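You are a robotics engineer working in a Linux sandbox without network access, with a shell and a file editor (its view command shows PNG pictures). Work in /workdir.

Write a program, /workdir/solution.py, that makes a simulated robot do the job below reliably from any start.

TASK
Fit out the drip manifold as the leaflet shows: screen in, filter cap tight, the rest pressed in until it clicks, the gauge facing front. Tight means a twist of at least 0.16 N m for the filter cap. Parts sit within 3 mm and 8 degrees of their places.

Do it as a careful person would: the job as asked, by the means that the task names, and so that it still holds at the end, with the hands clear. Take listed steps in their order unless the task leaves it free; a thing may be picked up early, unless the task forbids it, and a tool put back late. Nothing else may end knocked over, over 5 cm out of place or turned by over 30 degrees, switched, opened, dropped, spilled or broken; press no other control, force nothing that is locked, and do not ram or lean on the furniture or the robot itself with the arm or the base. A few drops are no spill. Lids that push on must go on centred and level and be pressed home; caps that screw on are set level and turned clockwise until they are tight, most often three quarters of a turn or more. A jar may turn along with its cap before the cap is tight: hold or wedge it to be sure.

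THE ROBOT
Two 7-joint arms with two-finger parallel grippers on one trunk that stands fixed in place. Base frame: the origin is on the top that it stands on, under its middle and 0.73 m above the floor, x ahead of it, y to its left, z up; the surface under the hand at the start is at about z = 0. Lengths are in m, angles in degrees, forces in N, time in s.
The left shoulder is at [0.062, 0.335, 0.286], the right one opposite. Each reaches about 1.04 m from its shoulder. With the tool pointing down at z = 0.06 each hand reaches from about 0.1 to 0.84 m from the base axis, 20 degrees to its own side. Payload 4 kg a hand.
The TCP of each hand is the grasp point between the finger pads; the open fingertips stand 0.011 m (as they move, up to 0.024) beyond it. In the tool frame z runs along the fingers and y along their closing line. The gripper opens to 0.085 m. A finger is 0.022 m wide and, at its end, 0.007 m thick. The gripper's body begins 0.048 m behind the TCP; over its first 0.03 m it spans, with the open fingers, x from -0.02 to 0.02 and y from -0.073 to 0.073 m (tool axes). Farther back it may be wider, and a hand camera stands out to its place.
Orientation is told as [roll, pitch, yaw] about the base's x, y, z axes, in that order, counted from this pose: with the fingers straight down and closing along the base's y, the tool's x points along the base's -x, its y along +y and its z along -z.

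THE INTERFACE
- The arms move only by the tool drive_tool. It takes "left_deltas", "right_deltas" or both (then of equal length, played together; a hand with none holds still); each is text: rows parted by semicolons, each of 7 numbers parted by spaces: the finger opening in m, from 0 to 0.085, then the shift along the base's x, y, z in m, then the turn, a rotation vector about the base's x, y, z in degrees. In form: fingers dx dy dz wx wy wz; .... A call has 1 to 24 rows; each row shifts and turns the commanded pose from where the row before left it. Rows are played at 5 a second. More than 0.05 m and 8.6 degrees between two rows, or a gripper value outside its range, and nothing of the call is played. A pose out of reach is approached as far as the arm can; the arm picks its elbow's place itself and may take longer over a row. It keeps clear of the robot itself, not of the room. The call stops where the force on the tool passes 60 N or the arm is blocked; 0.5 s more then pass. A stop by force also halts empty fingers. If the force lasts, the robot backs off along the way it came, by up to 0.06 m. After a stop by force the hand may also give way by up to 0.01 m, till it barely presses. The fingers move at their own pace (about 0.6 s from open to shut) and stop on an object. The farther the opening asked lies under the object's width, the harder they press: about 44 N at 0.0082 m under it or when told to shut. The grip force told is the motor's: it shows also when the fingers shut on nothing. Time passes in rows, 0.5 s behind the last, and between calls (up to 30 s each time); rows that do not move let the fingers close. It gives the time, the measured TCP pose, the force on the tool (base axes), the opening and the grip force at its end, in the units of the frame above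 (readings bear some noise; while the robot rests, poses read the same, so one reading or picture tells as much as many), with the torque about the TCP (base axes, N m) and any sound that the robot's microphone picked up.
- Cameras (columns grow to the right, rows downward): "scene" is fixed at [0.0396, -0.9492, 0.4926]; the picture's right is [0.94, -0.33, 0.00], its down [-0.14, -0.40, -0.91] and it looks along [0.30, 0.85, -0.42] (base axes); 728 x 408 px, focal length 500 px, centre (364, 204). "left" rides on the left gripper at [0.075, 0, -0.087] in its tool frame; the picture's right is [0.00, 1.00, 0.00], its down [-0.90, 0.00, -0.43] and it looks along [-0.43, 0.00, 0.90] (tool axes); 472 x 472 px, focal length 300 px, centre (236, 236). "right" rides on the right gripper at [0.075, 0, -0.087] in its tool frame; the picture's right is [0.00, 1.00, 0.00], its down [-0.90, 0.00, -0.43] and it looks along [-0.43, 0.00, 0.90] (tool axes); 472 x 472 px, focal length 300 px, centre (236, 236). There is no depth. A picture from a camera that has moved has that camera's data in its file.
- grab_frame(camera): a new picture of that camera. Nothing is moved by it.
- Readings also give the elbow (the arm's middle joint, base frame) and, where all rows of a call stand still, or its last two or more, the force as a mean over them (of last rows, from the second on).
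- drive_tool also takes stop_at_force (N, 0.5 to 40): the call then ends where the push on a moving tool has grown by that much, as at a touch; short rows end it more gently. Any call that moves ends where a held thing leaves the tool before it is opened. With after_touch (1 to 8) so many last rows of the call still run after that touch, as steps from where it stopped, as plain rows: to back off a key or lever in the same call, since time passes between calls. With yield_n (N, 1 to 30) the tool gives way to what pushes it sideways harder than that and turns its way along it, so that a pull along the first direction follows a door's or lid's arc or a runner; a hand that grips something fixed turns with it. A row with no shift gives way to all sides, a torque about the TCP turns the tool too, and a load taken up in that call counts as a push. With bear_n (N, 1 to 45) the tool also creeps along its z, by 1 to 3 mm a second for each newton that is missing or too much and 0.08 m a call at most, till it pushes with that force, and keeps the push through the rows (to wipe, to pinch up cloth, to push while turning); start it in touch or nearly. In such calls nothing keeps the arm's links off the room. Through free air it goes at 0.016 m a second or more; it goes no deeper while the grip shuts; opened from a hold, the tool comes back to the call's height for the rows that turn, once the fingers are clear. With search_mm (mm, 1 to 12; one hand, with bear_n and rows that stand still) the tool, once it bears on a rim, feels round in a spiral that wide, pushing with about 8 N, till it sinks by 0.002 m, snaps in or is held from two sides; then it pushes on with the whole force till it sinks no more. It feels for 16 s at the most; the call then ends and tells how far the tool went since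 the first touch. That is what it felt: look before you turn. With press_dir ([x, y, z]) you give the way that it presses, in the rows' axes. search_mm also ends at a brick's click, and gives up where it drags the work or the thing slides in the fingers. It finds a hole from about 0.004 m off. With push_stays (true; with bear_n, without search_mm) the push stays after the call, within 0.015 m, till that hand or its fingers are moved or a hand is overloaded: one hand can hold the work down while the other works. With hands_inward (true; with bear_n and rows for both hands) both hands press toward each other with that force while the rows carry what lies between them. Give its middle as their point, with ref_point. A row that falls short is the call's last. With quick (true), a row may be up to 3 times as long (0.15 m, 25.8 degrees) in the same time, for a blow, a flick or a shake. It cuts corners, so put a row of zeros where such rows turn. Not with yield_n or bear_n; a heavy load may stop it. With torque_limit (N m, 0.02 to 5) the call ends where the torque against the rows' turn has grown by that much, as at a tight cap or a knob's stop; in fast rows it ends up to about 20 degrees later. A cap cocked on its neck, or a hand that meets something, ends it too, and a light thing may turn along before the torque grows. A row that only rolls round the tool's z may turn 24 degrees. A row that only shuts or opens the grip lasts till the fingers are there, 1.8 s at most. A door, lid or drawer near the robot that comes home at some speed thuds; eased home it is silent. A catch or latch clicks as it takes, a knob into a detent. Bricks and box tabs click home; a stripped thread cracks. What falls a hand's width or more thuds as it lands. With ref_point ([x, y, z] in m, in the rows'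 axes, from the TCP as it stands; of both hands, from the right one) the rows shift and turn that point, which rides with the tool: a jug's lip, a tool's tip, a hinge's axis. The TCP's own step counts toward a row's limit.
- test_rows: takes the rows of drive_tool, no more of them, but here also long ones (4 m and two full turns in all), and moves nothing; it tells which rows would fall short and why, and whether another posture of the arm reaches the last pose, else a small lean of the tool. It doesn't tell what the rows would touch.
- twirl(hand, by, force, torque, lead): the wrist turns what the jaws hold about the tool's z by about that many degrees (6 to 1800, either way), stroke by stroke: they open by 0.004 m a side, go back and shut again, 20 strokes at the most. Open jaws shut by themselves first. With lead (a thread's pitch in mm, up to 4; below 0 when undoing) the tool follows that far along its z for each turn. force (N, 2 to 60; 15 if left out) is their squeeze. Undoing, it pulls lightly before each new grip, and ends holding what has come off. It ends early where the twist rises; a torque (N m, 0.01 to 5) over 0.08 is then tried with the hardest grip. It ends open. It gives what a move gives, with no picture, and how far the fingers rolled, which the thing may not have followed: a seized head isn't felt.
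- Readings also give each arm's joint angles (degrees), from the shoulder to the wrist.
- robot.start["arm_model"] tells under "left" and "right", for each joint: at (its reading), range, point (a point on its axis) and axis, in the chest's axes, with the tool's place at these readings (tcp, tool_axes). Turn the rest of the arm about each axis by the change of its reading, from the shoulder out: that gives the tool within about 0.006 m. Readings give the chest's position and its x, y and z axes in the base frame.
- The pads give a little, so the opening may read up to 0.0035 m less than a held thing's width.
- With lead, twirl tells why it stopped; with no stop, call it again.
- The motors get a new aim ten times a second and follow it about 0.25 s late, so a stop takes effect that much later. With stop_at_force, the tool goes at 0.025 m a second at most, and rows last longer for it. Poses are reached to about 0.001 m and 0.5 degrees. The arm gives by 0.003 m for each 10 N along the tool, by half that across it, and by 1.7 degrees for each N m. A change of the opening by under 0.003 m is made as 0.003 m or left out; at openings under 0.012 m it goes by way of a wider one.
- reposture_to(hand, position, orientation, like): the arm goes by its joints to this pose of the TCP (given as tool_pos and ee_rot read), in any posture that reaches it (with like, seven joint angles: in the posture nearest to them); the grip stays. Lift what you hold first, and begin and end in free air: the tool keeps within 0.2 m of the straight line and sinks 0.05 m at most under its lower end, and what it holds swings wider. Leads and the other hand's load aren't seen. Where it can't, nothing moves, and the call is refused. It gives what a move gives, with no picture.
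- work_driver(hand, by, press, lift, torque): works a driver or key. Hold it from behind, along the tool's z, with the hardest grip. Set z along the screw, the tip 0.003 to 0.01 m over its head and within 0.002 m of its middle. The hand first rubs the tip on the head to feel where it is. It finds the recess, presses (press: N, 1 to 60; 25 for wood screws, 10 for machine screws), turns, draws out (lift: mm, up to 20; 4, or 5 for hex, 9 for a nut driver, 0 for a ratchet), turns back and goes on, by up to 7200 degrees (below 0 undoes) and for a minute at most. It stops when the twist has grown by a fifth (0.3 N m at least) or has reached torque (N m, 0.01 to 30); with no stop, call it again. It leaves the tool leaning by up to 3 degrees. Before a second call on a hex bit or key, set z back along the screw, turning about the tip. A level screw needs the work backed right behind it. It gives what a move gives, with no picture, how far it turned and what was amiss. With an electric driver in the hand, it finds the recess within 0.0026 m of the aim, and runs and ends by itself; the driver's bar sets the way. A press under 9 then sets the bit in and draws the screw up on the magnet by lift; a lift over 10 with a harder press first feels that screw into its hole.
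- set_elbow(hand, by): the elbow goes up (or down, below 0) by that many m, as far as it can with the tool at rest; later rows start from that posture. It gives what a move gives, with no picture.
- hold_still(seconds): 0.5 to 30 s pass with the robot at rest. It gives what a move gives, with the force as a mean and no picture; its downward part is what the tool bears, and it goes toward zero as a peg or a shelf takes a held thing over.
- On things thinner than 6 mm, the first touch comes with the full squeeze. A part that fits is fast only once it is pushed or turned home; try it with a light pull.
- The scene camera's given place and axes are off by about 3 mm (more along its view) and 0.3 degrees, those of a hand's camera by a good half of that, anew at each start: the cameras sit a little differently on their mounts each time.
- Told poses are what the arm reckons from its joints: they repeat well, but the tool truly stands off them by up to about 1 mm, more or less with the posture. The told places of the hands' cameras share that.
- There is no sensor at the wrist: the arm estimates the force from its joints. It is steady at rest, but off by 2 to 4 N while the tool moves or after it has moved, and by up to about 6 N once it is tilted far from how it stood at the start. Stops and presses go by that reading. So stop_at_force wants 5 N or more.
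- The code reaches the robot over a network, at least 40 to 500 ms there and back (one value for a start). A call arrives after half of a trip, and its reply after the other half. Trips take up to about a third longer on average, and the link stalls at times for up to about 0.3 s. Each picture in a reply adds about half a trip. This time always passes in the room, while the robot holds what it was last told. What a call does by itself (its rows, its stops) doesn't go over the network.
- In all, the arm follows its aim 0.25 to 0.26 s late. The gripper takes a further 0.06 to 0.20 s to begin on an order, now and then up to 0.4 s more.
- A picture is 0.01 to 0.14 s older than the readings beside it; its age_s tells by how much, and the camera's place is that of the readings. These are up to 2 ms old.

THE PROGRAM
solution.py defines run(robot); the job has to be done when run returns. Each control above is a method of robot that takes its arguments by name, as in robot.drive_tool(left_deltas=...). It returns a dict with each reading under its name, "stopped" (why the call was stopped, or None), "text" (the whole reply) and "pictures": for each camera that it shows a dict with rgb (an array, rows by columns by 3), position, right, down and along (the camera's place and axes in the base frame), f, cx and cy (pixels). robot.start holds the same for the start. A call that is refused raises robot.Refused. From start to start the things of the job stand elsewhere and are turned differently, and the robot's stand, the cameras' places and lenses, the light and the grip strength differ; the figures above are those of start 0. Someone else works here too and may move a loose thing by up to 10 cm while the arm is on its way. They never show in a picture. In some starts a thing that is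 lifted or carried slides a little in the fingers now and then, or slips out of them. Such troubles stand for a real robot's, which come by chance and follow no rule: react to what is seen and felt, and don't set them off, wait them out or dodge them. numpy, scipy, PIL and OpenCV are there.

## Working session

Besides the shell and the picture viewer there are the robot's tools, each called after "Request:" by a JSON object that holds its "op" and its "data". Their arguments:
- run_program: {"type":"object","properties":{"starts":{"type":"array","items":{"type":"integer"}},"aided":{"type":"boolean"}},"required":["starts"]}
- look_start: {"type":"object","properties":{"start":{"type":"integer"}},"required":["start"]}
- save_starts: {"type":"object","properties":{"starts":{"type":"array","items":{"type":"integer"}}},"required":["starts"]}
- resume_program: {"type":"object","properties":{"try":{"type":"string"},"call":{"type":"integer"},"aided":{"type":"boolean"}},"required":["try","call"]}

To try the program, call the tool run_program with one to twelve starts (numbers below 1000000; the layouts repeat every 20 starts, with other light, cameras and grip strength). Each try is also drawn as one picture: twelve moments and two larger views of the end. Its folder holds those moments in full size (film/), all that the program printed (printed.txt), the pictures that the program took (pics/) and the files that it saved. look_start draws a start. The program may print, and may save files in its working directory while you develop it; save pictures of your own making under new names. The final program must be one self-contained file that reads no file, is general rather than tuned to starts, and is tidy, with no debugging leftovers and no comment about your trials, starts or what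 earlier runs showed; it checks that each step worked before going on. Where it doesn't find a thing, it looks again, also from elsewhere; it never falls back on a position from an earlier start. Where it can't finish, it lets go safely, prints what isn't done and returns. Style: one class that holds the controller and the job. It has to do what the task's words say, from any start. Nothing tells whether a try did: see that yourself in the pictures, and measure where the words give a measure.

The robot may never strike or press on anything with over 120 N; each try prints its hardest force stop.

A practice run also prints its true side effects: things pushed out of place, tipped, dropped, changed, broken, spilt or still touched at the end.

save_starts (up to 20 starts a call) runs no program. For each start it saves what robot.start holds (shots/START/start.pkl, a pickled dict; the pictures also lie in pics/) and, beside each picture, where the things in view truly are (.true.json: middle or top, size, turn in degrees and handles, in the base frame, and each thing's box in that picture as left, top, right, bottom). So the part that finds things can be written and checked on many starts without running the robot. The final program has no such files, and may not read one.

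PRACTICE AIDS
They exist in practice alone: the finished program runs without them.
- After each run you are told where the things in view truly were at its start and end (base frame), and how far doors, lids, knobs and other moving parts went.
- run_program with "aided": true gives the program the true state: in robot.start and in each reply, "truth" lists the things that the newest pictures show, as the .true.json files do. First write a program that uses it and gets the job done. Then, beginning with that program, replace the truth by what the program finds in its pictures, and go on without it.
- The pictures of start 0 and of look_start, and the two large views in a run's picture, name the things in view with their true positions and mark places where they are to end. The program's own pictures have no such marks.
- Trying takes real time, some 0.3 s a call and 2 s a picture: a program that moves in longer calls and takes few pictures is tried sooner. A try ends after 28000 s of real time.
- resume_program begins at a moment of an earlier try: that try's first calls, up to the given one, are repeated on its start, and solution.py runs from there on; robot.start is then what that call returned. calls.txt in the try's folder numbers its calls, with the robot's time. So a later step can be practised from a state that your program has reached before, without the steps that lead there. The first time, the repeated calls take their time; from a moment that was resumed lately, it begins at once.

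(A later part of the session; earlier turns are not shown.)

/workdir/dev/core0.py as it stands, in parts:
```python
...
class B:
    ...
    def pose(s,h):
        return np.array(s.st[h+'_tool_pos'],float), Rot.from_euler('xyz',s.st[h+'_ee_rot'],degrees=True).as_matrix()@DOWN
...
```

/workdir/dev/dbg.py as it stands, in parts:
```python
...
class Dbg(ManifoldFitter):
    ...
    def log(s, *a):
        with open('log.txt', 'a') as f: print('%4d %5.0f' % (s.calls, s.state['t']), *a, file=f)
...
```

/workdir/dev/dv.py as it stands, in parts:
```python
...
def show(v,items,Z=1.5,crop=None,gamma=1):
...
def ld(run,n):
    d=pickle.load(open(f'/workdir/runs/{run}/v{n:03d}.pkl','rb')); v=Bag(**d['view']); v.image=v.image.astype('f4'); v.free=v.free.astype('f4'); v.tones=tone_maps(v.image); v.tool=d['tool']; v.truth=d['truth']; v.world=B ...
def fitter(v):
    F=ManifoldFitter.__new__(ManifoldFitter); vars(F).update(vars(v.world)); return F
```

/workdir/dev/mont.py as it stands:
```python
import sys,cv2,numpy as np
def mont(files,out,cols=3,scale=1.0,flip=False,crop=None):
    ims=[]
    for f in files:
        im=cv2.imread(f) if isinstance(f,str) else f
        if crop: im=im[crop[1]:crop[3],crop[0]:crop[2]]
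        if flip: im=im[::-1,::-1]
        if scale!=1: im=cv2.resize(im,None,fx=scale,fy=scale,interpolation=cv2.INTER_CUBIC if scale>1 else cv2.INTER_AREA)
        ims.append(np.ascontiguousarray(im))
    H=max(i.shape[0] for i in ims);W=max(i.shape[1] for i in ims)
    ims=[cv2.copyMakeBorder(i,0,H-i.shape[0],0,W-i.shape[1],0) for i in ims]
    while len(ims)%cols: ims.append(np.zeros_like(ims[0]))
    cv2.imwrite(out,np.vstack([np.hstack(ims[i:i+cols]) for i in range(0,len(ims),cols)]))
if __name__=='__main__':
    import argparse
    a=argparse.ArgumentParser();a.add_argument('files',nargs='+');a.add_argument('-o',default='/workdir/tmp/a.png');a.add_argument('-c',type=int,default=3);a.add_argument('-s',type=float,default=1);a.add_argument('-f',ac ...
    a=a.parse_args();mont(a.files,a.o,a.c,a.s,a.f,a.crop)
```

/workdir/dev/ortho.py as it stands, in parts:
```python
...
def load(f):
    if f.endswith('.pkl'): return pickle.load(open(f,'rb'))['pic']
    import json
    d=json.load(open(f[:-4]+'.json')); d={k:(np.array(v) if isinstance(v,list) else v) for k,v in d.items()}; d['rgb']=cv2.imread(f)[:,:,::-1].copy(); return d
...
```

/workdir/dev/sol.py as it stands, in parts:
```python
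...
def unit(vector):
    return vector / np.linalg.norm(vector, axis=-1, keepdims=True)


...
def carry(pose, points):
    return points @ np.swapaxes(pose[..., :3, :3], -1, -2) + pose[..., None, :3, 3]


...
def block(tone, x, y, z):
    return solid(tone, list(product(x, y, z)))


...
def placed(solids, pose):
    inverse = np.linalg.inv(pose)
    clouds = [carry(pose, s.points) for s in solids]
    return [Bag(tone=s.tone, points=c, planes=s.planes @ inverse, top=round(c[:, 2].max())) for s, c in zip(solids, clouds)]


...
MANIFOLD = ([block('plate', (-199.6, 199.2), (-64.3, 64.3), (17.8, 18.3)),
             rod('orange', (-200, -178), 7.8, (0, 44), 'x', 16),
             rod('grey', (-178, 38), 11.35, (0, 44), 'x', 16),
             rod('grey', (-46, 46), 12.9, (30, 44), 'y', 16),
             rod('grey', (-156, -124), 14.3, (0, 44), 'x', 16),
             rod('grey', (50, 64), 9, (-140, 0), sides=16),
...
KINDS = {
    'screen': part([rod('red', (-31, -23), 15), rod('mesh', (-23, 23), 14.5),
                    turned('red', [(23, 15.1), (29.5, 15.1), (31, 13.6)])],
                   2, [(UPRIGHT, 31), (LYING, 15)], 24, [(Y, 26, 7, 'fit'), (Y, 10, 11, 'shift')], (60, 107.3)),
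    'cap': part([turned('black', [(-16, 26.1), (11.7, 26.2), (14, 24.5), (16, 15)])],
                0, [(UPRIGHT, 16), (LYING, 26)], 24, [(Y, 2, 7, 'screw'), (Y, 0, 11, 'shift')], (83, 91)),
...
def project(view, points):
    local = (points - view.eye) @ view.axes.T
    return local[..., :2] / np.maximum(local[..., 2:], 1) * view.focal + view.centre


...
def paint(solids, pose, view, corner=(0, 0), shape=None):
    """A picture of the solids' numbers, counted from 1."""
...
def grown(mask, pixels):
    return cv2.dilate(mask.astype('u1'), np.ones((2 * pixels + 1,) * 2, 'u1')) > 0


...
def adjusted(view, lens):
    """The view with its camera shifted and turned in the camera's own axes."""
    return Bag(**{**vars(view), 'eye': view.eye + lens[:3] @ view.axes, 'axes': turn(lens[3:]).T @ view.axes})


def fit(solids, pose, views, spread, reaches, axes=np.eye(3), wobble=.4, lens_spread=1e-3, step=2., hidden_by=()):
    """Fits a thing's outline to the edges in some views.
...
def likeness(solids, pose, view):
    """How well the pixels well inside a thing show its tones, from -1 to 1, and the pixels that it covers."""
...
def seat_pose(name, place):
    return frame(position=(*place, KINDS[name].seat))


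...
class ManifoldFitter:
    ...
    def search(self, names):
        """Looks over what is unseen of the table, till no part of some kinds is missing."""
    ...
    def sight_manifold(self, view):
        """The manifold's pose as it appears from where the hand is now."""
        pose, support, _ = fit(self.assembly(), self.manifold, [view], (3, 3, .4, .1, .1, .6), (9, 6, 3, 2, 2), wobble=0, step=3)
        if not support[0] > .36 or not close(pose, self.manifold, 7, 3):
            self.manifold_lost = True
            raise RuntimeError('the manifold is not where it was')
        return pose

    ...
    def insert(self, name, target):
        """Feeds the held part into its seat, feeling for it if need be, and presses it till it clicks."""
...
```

View /workdir/tmp/a.png

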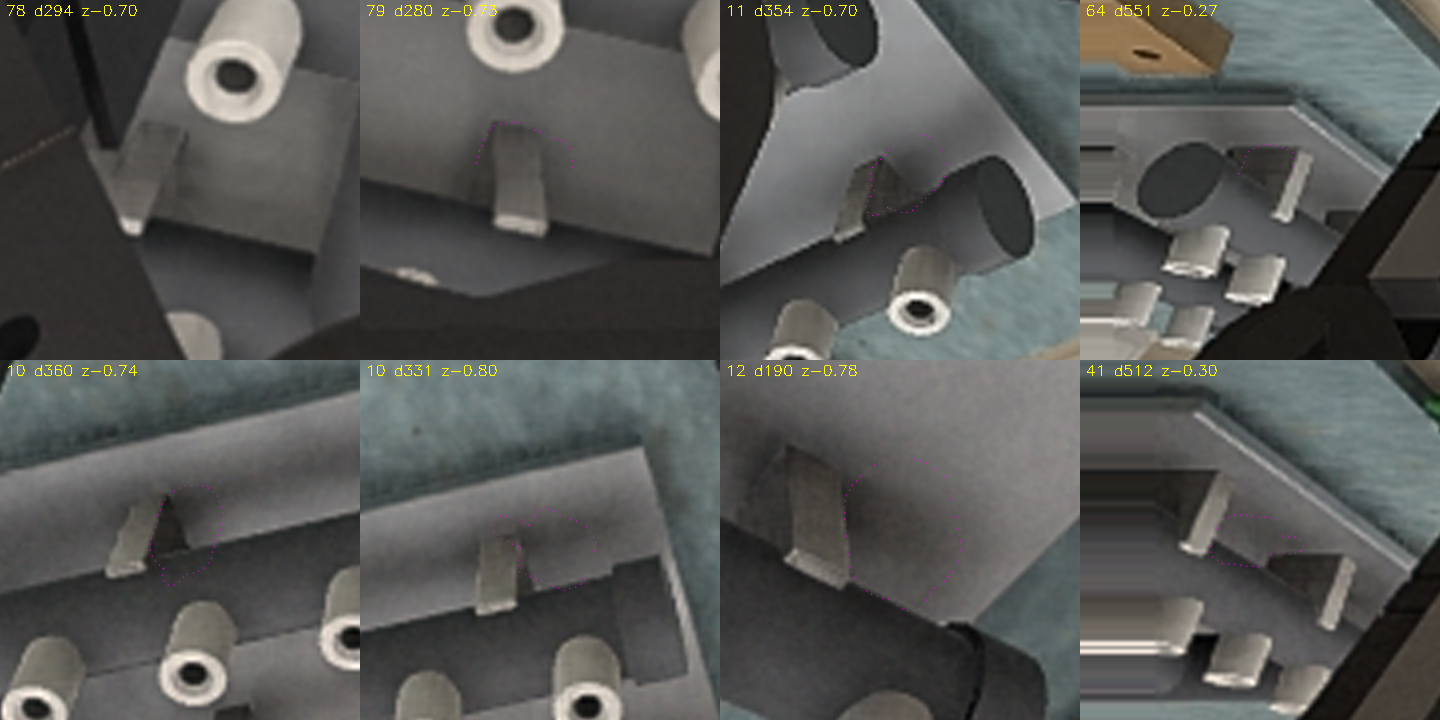

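```bash
cd /workdir; cat > tmp/t20.py <<'EOF'
import sys; sys.path.insert(0,'/workdir/dev')
from dv import *
import re
NM = {'screen': 'filter screen', 'cap': 'filter cap', 'handle': 'valve handle', 'gauge': 'pressure gauge', 'stopper': 'black stopper'}
out=[]
for run in sys.argv[1:]:
    for l in open(f'/workdir/runs/{run}/log.txt'):
        m=re.search(r' v(\d+) note (.*)',l)
        if not m or int(m[1])>200: continue
        n=int(m[1]); items=re.findall(r'(sto|cap|gau)\[([^]]*)\]',m[2])
        if not items: continue
        try: v=ld(run,n); w=pickle.load(open(f'/workdir/runs/{run}/v{n+1:03d}.pkl','rb'))['world']
        except FileNotFoundError: continue
        for nm,p in items:
            p=np.array(p.split(),float)
            L=[t for t in w['loose'] if np.linalg.norm(t.pose[:3,3]-p)<2 and t.name[:3]==nm]
            if not L: continue
            t=L[0]; k=KINDS[t.name]
            T=[np.linalg.norm(np.array(x['centre'])*1000-p) for x in v.truth if x['name']==NM[t.name]]
            c=paint(k.solids,t.pose,v)*(v.free>0); mine=np.array([0]+[s.tone=='black' for s in k.solids],'u1')[c]
            mine=cv2.erode(mine,np.ones((3,3),'u1'))>0
            if mine.sum()<25: continue
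            ring=grown(c>0,5)&~grown(c>0,2)&(v.free>0)
            b=v.image.mean(2); s=p-v.eye
            out.append((nm,min(T,default=99)<14,np.median(b[mine]),np.percentile(b[mine],25),np.median(b[ring]),likeness(k.solids,t.pose,v)[0],np.linalg.norm(s),unit(s)[2],run,n,p))
for nm in ('sto','cap','gau'):
    A=np.array([o[2:8] for o in out if o[0]==nm and o[1]])
    print(nm,len(A),'true pct',*np.percentile(np.c_[A,A[:,0]/A[:,2]],[0,2,50,98,100],axis=0),sep='\n')
    for o in out:
        if o[0]==nm and not o[1] and o[10][0]>110: print('false',np.array(o[2:8]),round(o[2]/o[4],2),*o[8:])
EOF
python3 tmp/t20.py 019_start0 019_start2 019_start3 019_start5 017_start12 017_start2 017_start3 017_start5
```

```text
sto
267
true pct
[ 21.69  13.47  64.29   0.58 135.24  -1.     0.21]
[ 27.71  17.78  68.92   0.72 187.06  -0.99   0.27]
[ 46.67  35.05 103.15   0.93 274.77  -0.87   0.45]
[ 57.83  48.32 124.76   1.   409.1   -0.5    0.68]
[ 60.61  49.74 136.75   1.   488.27  -0.33   0.8 ]
false [ 49.19  39.93  80.29   0.8  359.7   -0.74] 0.61 019_start0 10 [ 362. -158.   26.]
false [ 74.98  68.33  86.98   0.89 331.37  -0.8 ] 0.86 019_start0 10 [ 373. -239.   26.]
false [ 74.65  63.44  93.1    0.78 189.7   -0.78] 0.8 019_start0 12 [ 304. -242.   30.]
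false [ 34.79  26.73  89.48   0.99 533.27  -0.29] 0.39 019_start0 40 [ 365. -230.   26.]
false [ 78.42  74.98  56.91   0.92 460.21  -0.33] 1.38 019_start0 40 [ 278. -262.   26.]
false [ 75.89  72.75  84.17   0.93 512.22  -0.3 ] 0.9 019_start0 41 [ 285. -188.   26.]
false [ 42.06  36.45  97.44   0.82 484.13  -0.3 ] 0.43 019_start0 41 [ 290. -227.   31.]
false [ 58.34  52.7   71.     0.77 330.55  -0.8 ] 0.82 019_start0 49 [ 302. -141.   26.]
false [ 69.67  61.79  60.67   0.67 343.6   -0.77] 1.15 019_start0 49 [ 301. -165.   26.]
false [ 68.06  63.31  68.98   0.87 357.19  -0.74] 0.99 019_start0 49 [ 302. -189.   26.]
false [ 65.83  56.31  62.56   0.85 337.42  -0.79] 1.05 019_start0 50 [ 299. -202.   26.]
false [ 77.92  71.24  81.46   0.7  356.39  -0.74] 0.96 019_start0 50 [ 301. -241.   30.]
false [ 69.59  66.75  60.87   0.88 341.71  -0.78] 1.14 019_start0 51 [307. -83.  26.]
false [ 44.27  40.83  91.03   0.93 495.28  -0.31] 0.49 019_start0 54 [ 282. -160.   25.]
false [ 72.75  62.06  78.69   0.89 235.35  -0.88] 0.92 019_start0 56 [ 373. -135.   26.]
false [ 73.04  63.33  77.28   0.88 258.47  -0.8 ] 0.95 019_start0 56 [ 300. -170.   26.]
false [ 63.32  56.73  84.     0.76 219.66  -0.94] 0.75 019_start0 56 [ 373. -219.   26.]
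false [ 76.77  73.35  95.23   0.96 266.99  -0.77] 0.81 019_start0 56 [ 307. -125.   26.]
false [ 54.24  46.08  71.85   0.77 222.86  -0.93] 0.75 019_start0 56 [ 368. -245.   26.]
false [ 80.27  76.79  79.98   0.9  253.9   -0.81] 1.0 019_start0 56 [ 300. -209.   26.]
false [ 59.26  54.27  79.65   0.78 316.12  -0.84] 0.74 019_start0 66 [344. -85.  26.]
false [ 81.19  68.94  67.18   0.76 324.64  -0.47] 1.21 019_start0 75 [ 283. -259.   26.]
false [ 64.28  52.01  86.64   0.84 411.05  -0.37] 0.74 019_start0 75 [ 349. -179.   26.]
false [ 77.42  72.42  70.81   0.96 308.59  -0.86] 1.09 019_start0 77 [ 296. -175.   26.]
false [ 75.58  72.42  89.92   0.79 488.14  -0.3 ] 0.84 019_start0 88 [ 277. -208.   28.]
false [ 71.02  67.55  91.81   0.93 551.6   -0.27] 0.77 019_start0 88 [ 274. -125.   27.]
false [ 93.92  91.94  91.55   0.49 447.56  -0.34] 1.03 019_start0 88 [ 270. -259.   26.]
false [ 81.5   73.57  90.92   0.94 368.27  -0.72] 0.9 019_start0 102 [ 302. -210.   26.]
false [ 81.65  69.45  85.54   0.58 344.18  -0.77] 0.95 019_start0 102 [ 299. -162.   26.]
false [ 22.15  16.54  95.8    0.8  291.52  -0.72] 0.23 019_start0 105 [ 429. -245.   21.]
false [ 23.24  21.3   37.46   0.85 249.14  -0.86] 0.62 019_start0 119 [ 385. -459.   17.]
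false [ 19.68  16.56  64.42   0.96 338.27  -0.8 ] 0.31 019_start0 126 [ 379. -463.   22.]
false [ 66.53  46.31  92.15   0.79 350.32  -0.76] 0.72 019_start0 126 [ 302. -161.   27.]
false [ 75.07  71.46  84.05   0.79 330.    -0.79] 0.89 019_start0 126 [ 370. -131.   30.]
false [ 85.54  80.85  88.39   0.8  245.6   -0.84] 0.97 019_start0 136 [ 302. -214.   26.]
false [ 73.35  67.55  79.94   0.76 300.11  -0.89] 0.92 019_start0 138 [336.  82.  26.]
false [ 88.23  83.17 100.98   0.78 353.18  -0.77] 0.87 019_start0 141 [ 295. -218.   26.]
false [ 18.12  14.64  88.99   0.82 393.25  -0.7 ] 0.2 019_start0 143 [ 459. -109.   17.]
false [ 74.36  68.69  81.4    0.82 332.17  -0.8 ] 0.91 019_start0 177 [ 300. -207.   26.]
false [ 72.73  60.79  92.39   0.85 308.57  -0.86] 0.79 019_start0 177 [ 369. -244.   26.]
false [ 77.18  69.39  90.18   0.89 339.76  -0.78] 0.86 019_start0 177 [ 303. -244.   26.]
false [ 84.67  79.02  87.44   0.77 324.54  -0.82] 0.97 019_start0 177 [ 303. -162.   26.]
false [ 88.82  87.68  87.69   0.87 357.78  -0.73] 1.01 019_start0 177 [333.  47.  30.]
false [ 61.42  37.67  78.02   0.94 306.11  -0.8 ] 0.79 019_start0 198 [336. -27.  26.]
false [ 73.69  67.72  79.98   0.93 304.78  -0.79] 0.92 019_start0 198 [ 303. -214.   30.]
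false [ 80.56  72.19  87.32   0.8  301.02  -0.82] 0.92 019_start0 198 [ 302. -159.   26.]
false [ 64.93  59.3   76.71   0.87 320.79  -0.77] 0.85 019_start0 198 [ 295. -245.   26.]
false [ 60.39  51.02  91.42   0.78 354.32  -0.7 ] 0.66 019_start2 11 [ 299. -137.   26.]
false [ 50.4   47.58  98.88   0.47 551.44  -0.27] 0.51 019_start2 64 [ 288. -129.   30.]
false [ 76.21  69.32  95.04   0.86 279.92  -0.73] 0.8 019_start2 79 [352. -43.  26.]
false [ 51.99  47.53  87.57   0.88 356.21  -0.75] 0.59 019_start5 10 [ 364. -159.   27.]
false [ 27.06  23.34 123.42   0.72 288.42  -0.6 ] 0.22 019_start5 12 [ 166. -249.    8.]
false [ 40.58  20.56 129.58   0.41 252.23  -0.68] 0.31 019_start5 12 [ 195. -193.    8.]
false [ 61.69  49.43  37.49   1.   255.    -0.83] 1.65 017_start12 20 [454. 304.  22.]
false [ 43.99  34.79  84.62   0.06 308.73  -0.83] 0.52 017_start2 5 [399. 286.  26.]
false [ 72.09  63.49 101.49   0.89 236.69  -0.87] 0.71 017_start2 33 [338. 180.  25.]
false [ 74.58  66.81  88.88   0.72 262.21  -0.77] 0.84 017_start2 68 [372.  -5.  25.]
false [ 40.48  31.48  98.78   0.54 248.04  -0.87] 0.41 017_start3 47 [ 538. -287.   13.]
false [ 28.02  18.08  90.77   0.57 292.59  -0.72] 0.31 017_start3 64 [ 284. -296.   17.]
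false [ 23.83  17.48 111.17   0.79 329.19  -0.77] 0.21 017_start3 68 [ 288. -301.   17.]
false [ 47.45  42.36 103.01   0.79 406.74  -0.59] 0.46 017_start3 68 [172. -58.  32.]
false [ 70.71  57.21  74.67   0.93 325.66  -0.81] 0.95 017_start3 87 [364.   3.  27.]
false [ 71.83  41.16 102.15   0.56 425.01  -0.57] 0.7 017_start3 90 [166. -64.  27.]
false [ 85.1   81.79  98.46   0.94 361.64  -0.67] 0.86 017_start3 90 [359. -11.  27.]
false [ 18.09  14.04  93.67   0.89 377.67  -0.72] 0.19 017_start3 91 [ 287. -299.   21.]
false [ 61.62  51.99  98.44   0.98 375.92  -0.54] 0.63 017_start3 92 [260. -57.  27.]
false [ 92.71  89.5  101.38   0.63 361.58  -0.67] 0.91 017_start3 100 [361. -10.  27.]
false [ 86.69  82.53  90.85   0.72 311.57  -0.83] 0.95 017_start3 101 [460.  97.  32.]
false [ 81.54  73.98  88.94   0.72 309.17  -0.86] 0.92 017_start3 101 [439.  89.  27.]
false [ 16.2   12.7   92.64   0.84 382.48  -0.72] 0.17 017_start3 101 [ 288. -303.   17.]
false [ 89.79  88.7   98.3    0.78 363.03  -0.67] 0.91 017_start3 110 [360. -10.  27.]
false [ 82.54  69.88  89.12   0.81 303.91  -0.85] 0.93 017_start3 111 [435.  90.  32.]
false [ 21.13  16.75  96.04   0.88 376.03  -0.71] 0.22 017_start3 111 [ 287. -298.   22.]
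false [ 57.4   37.88  88.81   0.93 377.31  -0.54] 0.65 017_start3 112 [261. -57.  27.]
false [ 74.55  64.72 105.44   0.67 324.66  -0.82] 0.71 017_start3 117 [413.  19.  27.]
false [ 80.21  76.71  81.08   0.88 318.2   -0.83] 0.99 017_start3 121 [465. 101.  27.]
false [ 78.62  71.23  87.62   0.75 306.53  -0.86] 0.9 017_start3 121 [430.  86.  27.]
false [ 88.85  85.71  94.52   0.79 302.58  -0.88] 0.94 017_start3 121 [415.  79.  27.]
false [ 76.1   66.21  55.75   0.96 300.26  -0.88] 1.37 017_start3 121 [282. -12.  27.]
false [ 14.67  12.58  85.02   0.93 376.41  -0.72] 0.17 017_start3 121 [ 287. -298.   22.]
false [ 57.73  49.75  92.04   0.99 375.53  -0.54] 0.63 017_start3 122 [255. -60.  27.]
false [ 66.74  58.41  93.04   0.99 374.    -0.65] 0.72 017_start3 130 [270. -45.  27.]
false [ 26.46  14.68 101.89   0.78 381.55  -0.72] 0.26 017_start3 131 [ 289. -303.   17.]
false [ 79.05  65.38  81.55   0.82 305.8   -0.85] 0.97 017_start3 141 [435.  90.  31.]
false [ 23.8   15.32  95.83   0.83 382.67  -0.72] 0.25 017_start3 141 [ 288. -302.   17.]
false [ 60.92  51.81 100.67   0.95 376.11  -0.54] 0.61 017_start3 142 [255. -59.  27.]
false [ 81.19  67.05  88.64   0.85 370.36  -0.66] 0.92 017_start3 150 [270. -49.  27.]
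false [ 85.65  77.45  92.17   0.59 309.21  -0.86] 0.93 017_start3 151 [438.  89.  27.]
false [ 18.8   15.18  97.84   0.9  382.3   -0.72] 0.19 017_start3 151 [ 288. -303.   17.]
false [ 51.3   42.48  85.7    0.95 379.97  -0.53] 0.6 017_start3 152 [257. -52.  27.]
false [ 23.97  16.99 101.9    0.85 381.8   -0.72] 0.24 017_start3 161 [ 289. -303.   17.]
false [ 61.49  54.87  83.67   0.98 377.24  -0.54] 0.73 017_start3 162 [262. -55.  27.]
false [ 86.33  75.81  78.97   0.7  268.43  -0.9 ] 1.09 017_start3 166 [407.  31.  31.]
false [ 76.56  62.74 100.54   0.86 324.49  -0.82] 0.76 017_start3 167 [408.  19.  27.]
false [ 86.66  76.09 102.82   0.77 369.01  -0.66] 0.84 017_start3 170 [277. -48.  27.]
false [ 35.31  18.46 104.59   0.86 377.76  -0.73] 0.34 017_start3 171 [ 288. -296.   17.]
false [ 64.79  55.92  96.89   0.95 371.7   -0.54] 0.67 017_start3 172 [256. -64.  28.]
false [ 75.21  65.19 113.38   0.81 323.66  -0.82] 0.66 017_start3 177 [412.  21.  27.]
false [ 15.93  13.53  97.5    0.93 376.92  -0.71] 0.16 017_start3 181 [ 286. -298.   22.]
false [ 64.64  53.21  94.19   0.98 372.52  -0.55] 0.69 017_start3 182 [254. -64.  27.]
false [ 70.33  56.2   97.02   0.94 321.07  -0.83] 0.72 017_start3 187 [411.  24.  27.]
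false [ 88.35  81.32  95.32   0.66 319.61  -0.83] 0.93 017_start3 187 [391.  22.  27.]
false [ 87.67  84.1  100.25   0.77 316.93  -0.83] 0.87 017_start3 191 [465. 100.  27.]
false [ 22.66  16.57  96.15   0.88 376.89  -0.71] 0.24 017_start3 191 [ 287. -299.   22.]
false [ 70.51  60.3  100.16   0.84 320.01  -0.82] 0.7 017_start3 197 [407.  20.  31.]
false [ 49.2   41.06 106.49   0.47 425.05  -0.57] 0.46 017_start3 200 [166. -65.  28.]
false [ 71.09  53.5   70.02   0.87 306.37  -0.8 ] 1.02 017_start5 43 [ 296. -161.   27.]
false [ 65.73  53.1   87.17   0.88 272.5   -0.74] 0.75 017_start5 62 [ 371. -122.   27.]
false [ 19.67  16.48  82.09   0.94 281.94  -0.58] 0.24 017_start5 66 [ 305. -327.   18.]
false [ 41.44  37.45  81.38   1.   334.85  -0.71] 0.51 017_start5 73 [ 298. -238.   32.]
false [ 78.54  70.69  96.79   0.97 371.47  -0.66] 0.81 017_start5 73 [ 305. -171.   27.]
false [ 67.25  61.53  91.61   0.55 299.79  -0.82] 0.73 017_start5 74 [ 303. -155.   27.]
false [ 67.8   57.24  70.19   1.   230.73  -0.88] 0.97 017_start5 76 [ 298. -245.   27.]
false [ 62.05  55.1  104.61   0.63 330.5   -0.8 ] 0.59 017_start5 79 [ 305. -157.   27.]
false [ 85.77  81.98 104.79   0.88 317.68  -0.83] 0.82 017_start5 81 [ 360. -100.   27.]
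false [ 78.27  65.64  91.75   0.92 289.62  -0.85] 0.85 017_start5 84 [ 301. -243.   27.]
false [ 56.06  48.46  82.21   0.52 307.16  -0.78] 0.68 017_start5 84 [ 298. -152.   31.]
false [ 61.1   56.35  94.44   0.87 329.05  -0.8 ] 0.65 017_start5 85 [ 293. -223.   27.]
false [ 62.85  53.79 105.29   0.56 333.95  -0.79] 0.6 017_start5 89 [ 300. -154.   27.]
false [ 90.    85.08 114.27   0.63 310.12  -0.84] 0.79 017_start5 91 [354. -88.  27.]
false [ 69.15  61.33  88.92   0.76 288.33  -0.85] 0.78 017_start5 94 [ 303. -235.   27.]
false [ 61.79  52.05  87.46   0.64 306.8   -0.8 ] 0.71 017_start5 94 [ 301. -155.   27.]
false [ 54.46  50.83  86.98   0.87 329.48  -0.8 ] 0.63 017_start5 95 [ 294. -224.   27.]
false [ 88.5   84.66 109.69   0.73 310.95  -0.84] 0.81 017_start5 101 [353. -89.  27.]
false [ 48.07  41.11  64.82   0.99 288.77  -0.7 ] 0.74 017_start5 106 [ 300. -162.   27.]
false [ 71.58  52.97  94.76   0.87 302.71  -0.8 ] 0.76 017_start5 114 [ 304. -161.   27.]
false [ 63.44  58.17  91.98   0.85 328.77  -0.81] 0.69 017_start5 115 [ 299. -226.   27.]
false [ 51.9   44.36  72.77   0.91 290.36  -0.7 ] 0.71 017_start5 116 [ 299. -161.   27.]
false [ 79.81  73.79  60.22   0.92 346.87  -0.7 ] 1.33 017_start5 123 [ 305. -263.   27.]
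false [ 86.03  71.34  94.77   0.81 300.87  -0.81] 0.91 017_start5 124 [ 303. -171.   27.]
false [ 62.75  58.27  90.75   0.86 328.04  -0.81] 0.69 017_start5 125 [ 299. -226.   27.]
false [ 64.47  59.72 104.03   0.65 331.37  -0.8 ] 0.62 017_start5 129 [ 305. -157.   27.]
false [ 62.36  46.81  83.5    0.98 305.1   -0.8 ] 0.75 017_start5 134 [ 300. -161.   27.]
false [ 81.71  66.29  80.08   0.67 311.44  -0.78] 1.02 017_start5 134 [ 303. -139.   27.]
false [ 64.    57.62  97.02   0.76 325.34  -0.81] 0.66 017_start5 135 [ 300. -219.   27.]
false [ 41.01  37.29  70.75   0.89 297.33  -0.68] 0.58 017_start5 136 [ 294. -152.   27.]
false [ 91.48  87.71 109.38   0.64 309.93  -0.84] 0.84 017_start5 141 [358. -91.  31.]
false [ 57.77  50.61  85.69   0.64 307.52  -0.8 ] 0.67 017_start5 144 [ 299. -159.   27.]
false [ 58.62  52.54  86.71   0.95 324.9   -0.81] 0.68 017_start5 145 [ 299. -218.   27.]
false [ 43.97  40.53  66.91   0.89 294.13  -0.68] 0.66 017_start5 146 [ 298. -152.   31.]
false [ 50.58  42.37  64.69   0.98 250.06  -0.82] 0.78 017_start5 146 [ 297. -245.   27.]
false [ 63.19  56.73  99.62   0.55 334.13  -0.79] 0.63 017_start5 149 [ 301. -154.   27.]
false [ 82.71  77.74  83.8    0.93 289.53  -0.84] 0.99 017_start5 154 [ 304. -218.   27.]
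false [ 53.6   46.56  83.56   0.84 304.6   -0.8 ] 0.64 017_start5 154 [ 302. -160.   27.]
false [ 57.    52.37  86.74   0.83 328.75  -0.8 ] 0.66 017_start5 155 [ 299. -227.   27.]
false [ 48.78  41.97  86.53   0.86 293.77  -0.69] 0.56 017_start5 156 [ 300. -154.   27.]
false [ 55.39  47.68  68.94   0.59 254.3   -0.8 ] 0.8 017_start5 156 [ 300. -229.   27.]
false [ 64.53  56.79 102.6    0.6  329.9   -0.8 ] 0.63 017_start5 159 [ 305. -157.   27.]
false [ 54.44  46.74  84.65   0.91 324.26  -0.8 ] 0.64 017_start5 165 [ 296. -221.   31.]
false [ 56.44  50.97  93.57   0.68 328.09  -0.79] 0.6 017_start5 169 [ 303. -155.   32.]
false [ 60.91  49.76  92.54   0.68 307.1   -0.79] 0.66 017_start5 174 [ 298. -160.   27.]
false [ 54.44  43.76  87.11   0.96 288.14  -0.71] 0.62 017_start5 176 [ 301. -163.   27.]
false [ 85.02  81.56 106.33   0.9  311.01  -0.84] 0.8 017_start5 181 [353. -89.  27.]
false [ 60.5   56.98  92.9    0.87 324.2   -0.81] 0.65 017_start5 185 [ 298. -216.   27.]
false [ 58.55  53.55  95.05   0.62 330.75  -0.8 ] 0.62 017_start5 189 [ 305. -157.   27.]
false [ 89.21  85.78 115.82   0.75 316.86  -0.83] 0.77 017_start5 191 [364. -96.  27.]
false [ 58.3   53.11  95.95   0.95 323.28  -0.81] 0.61 017_start5 195 [ 297. -219.   32.]
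cap
27
true pct
[ 35.6   26.88  96.46   0.7  219.97  -0.97   0.37]
[ 38.14  28.57  96.63   0.74 219.98  -0.96   0.39]
[ 64.67  47.38 110.4    0.85 226.32  -0.8    0.58]
[ 75.    64.53 129.33   0.94 325.26  -0.68   0.65]
[ 77.96  65.   130.79   0.95 343.05  -0.67   0.69]
gau
54
true pct
[ 26.96  25.52  81.73   0.21 137.96  -1.     0.22]
[ 30.72  26.41  84.79   0.46 138.65  -0.99   0.24]
[ 58.01  51.48 106.66   0.86 225.03  -0.92   0.56]
[ 84.87  82.73 138.37   0.96 360.41  -0.75   0.76]
[ 85.35  83.17 143.3    0.96 372.56  -0.74   0.78]
false [ 35.58  33.76 153.92   0.75 467.89  -0.58] 0.23 019_start0 39 [123.  99.   9.]
false [ 71.52  68.67  76.81   0.92 335.44  -0.83] 0.93 019_start0 93 [254.  14.  18.]
false [ 53.04  51.22 121.95   0.96 324.45  -0.83] 0.43 019_start0 97 [366.  52.  27.]
false [ 87.12  83.24 149.28   0.57 321.51  -0.79] 0.58 019_start0 98 [404. 208.  45.]
false [ 76.62  65.29 129.85   0.34 366.85  -0.76] 0.59 019_start0 118 [391. 231.  18.]
false [ 76.6   59.21 132.41   0.21 269.05  -0.82] 0.58 019_start0 193 [389. 231.  18.]
false [ 70.9   69.31  96.67   0.92 192.92  -0.88] 0.73 019_start5 20 [391. 245.  18.]
```

```bash
cd /workdir; cat > tmp/v3.py <<'EOF'
import sys; sys.path.insert(0,'/workdir/dev')
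from dv import *
BR=[block('grey',(x-4,x+4),(y-14,y+14),(18,44)) for x,y in [(81,35),(81,-35),(157,35),(157,-35),(-112,0),(-40,0),(-170,0)]]
ims=[]
for run,n in [('019_start2',4),('019_start2',5),('019_start0',4),('019_start0',5),('019_start0',8),('019_start0',9)]:
    v=ld(run,n); w=ld(run,20).world
    v=adjusted(v,w.lens[v.hand])
    im=show(v,[],2)
    for s in placed(BR,w.manifold):
        h=cv2.convexHull((project(v,s.points)*2+.5).round().astype('i4')); cv2.polylines(im,[h],True,(255,0,255),1)
    u=project(v,carry(w.manifold,np.array([[100 if n in(4,8) else -80,0,30.]])))[0]
    ims.append(cv2.getRectSubPix(im,(520,440),tuple(map(float,u*2))))
mont(ims,'/workdir/tmp/a.png',3)
EOF
python3 tmp/v3.py
```

```text
(no output)
```

View /workdir/tmp/a.png

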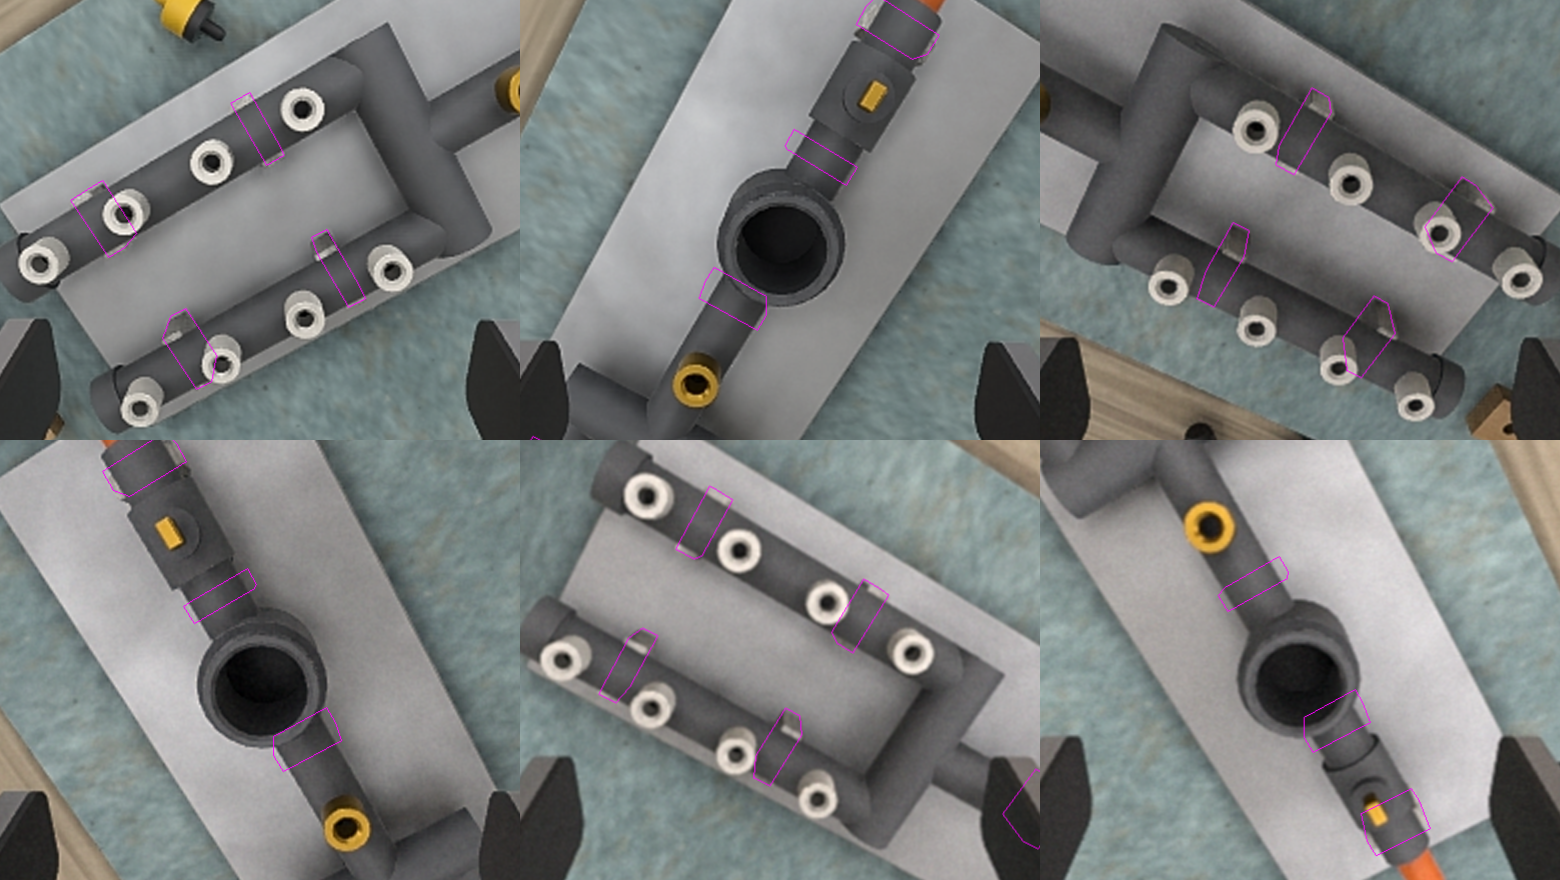

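```bash
cd /workdir; cat > tmp/t21.py <<'EOF'
import sys; sys.path.insert(0,'/workdir/dev')
from dv import *
import re
for run in sys.argv[1:]:
    ns=[int(m[1]) for l in open(f'/workdir/runs/{run}/log.txt') if (m:=re.search(r' v(\d+) line',l))]
    o=[]
    for n in ns[2:5]:
        v=ld(run,n); F=fitter(v)
        F.fitted=[s for s in F.fitted if s[0]!='cap']
        k=KINDS['cap']
        try: man=F.sight_manifold(v)
        except RuntimeError: o.append('lost'); continue
        seat=man@seat_pose('cap',(-78,0))
        pose,sup,_=fit(k.solids,seat,[v],(.5,.5,3,2,2,3),(9,6,4,2),wobble=0,step=1.5,hidden_by=placed(MANIFOLD,man))
        o.append('%d d%.0f dz %.1f tilt %.1f s%.2f |'%(n,np.linalg.norm(seat[:3,3]-v.eye),(pose-seat)[2,3],np.degrees(np.arccos(min(1,pose[2,2]))),sup[0]))
    print(run,*o)
EOF
python3 tmp/t21.py 019_start0 019_start2 019_start3 019_start5 017_start12 017_start2 017_start3 017_start5
```

```text
019_start0 537 d123 dz 7.3 tilt 1.1 s0.96 | 544 d156 dz 3.4 tilt 1.6 s0.47 | 551 d171 dz 0.0 tilt 0.1 snan |
019_start2 36 d176 dz 2.0 tilt 0.0 s0.30 | 40 d164 dz 1.3 tilt 0.2 s0.90 | 84 d169 dz 0.0 tilt 0.1 snan |
019_start3 lost 43 d146 dz 0.4 tilt 1.1 s0.94 | 52 d209 dz 1.6 tilt 0.3 s0.64 |
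019_start5 35 d117 dz 1.8 tilt 0.5 s0.96 | 42 d152 dz 2.0 tilt 1.4 s0.66 | 49 d164 dz 0.0 tilt 0.0 snan |
017_start12 32 d117 dz 1.0 tilt 0.3 s0.98 | 36 d178 dz 1.7 tilt 0.9 s0.97 | 43 d255 dz 1.1 tilt 0.6 s0.69 |
017_start2 35 d182 dz 3.6 tilt 0.4 s0.88 | 39 d166 dz 1.4 tilt 0.5 s0.91 | 46 d167 dz 0.0 tilt 0.1 snan |
017_start3 lost 35 d147 dz 0.6 tilt 1.4 s0.95 | 42 d276 dz 0.9 tilt 0.5 s0.98 |
017_start5 31 d117 dz 1.7 tilt 0.3 s0.96 | 41 d153 dz 1.9 tilt 1.6 s0.64 | 50 d165 dz 0.0 tilt 0.0 snan |
```

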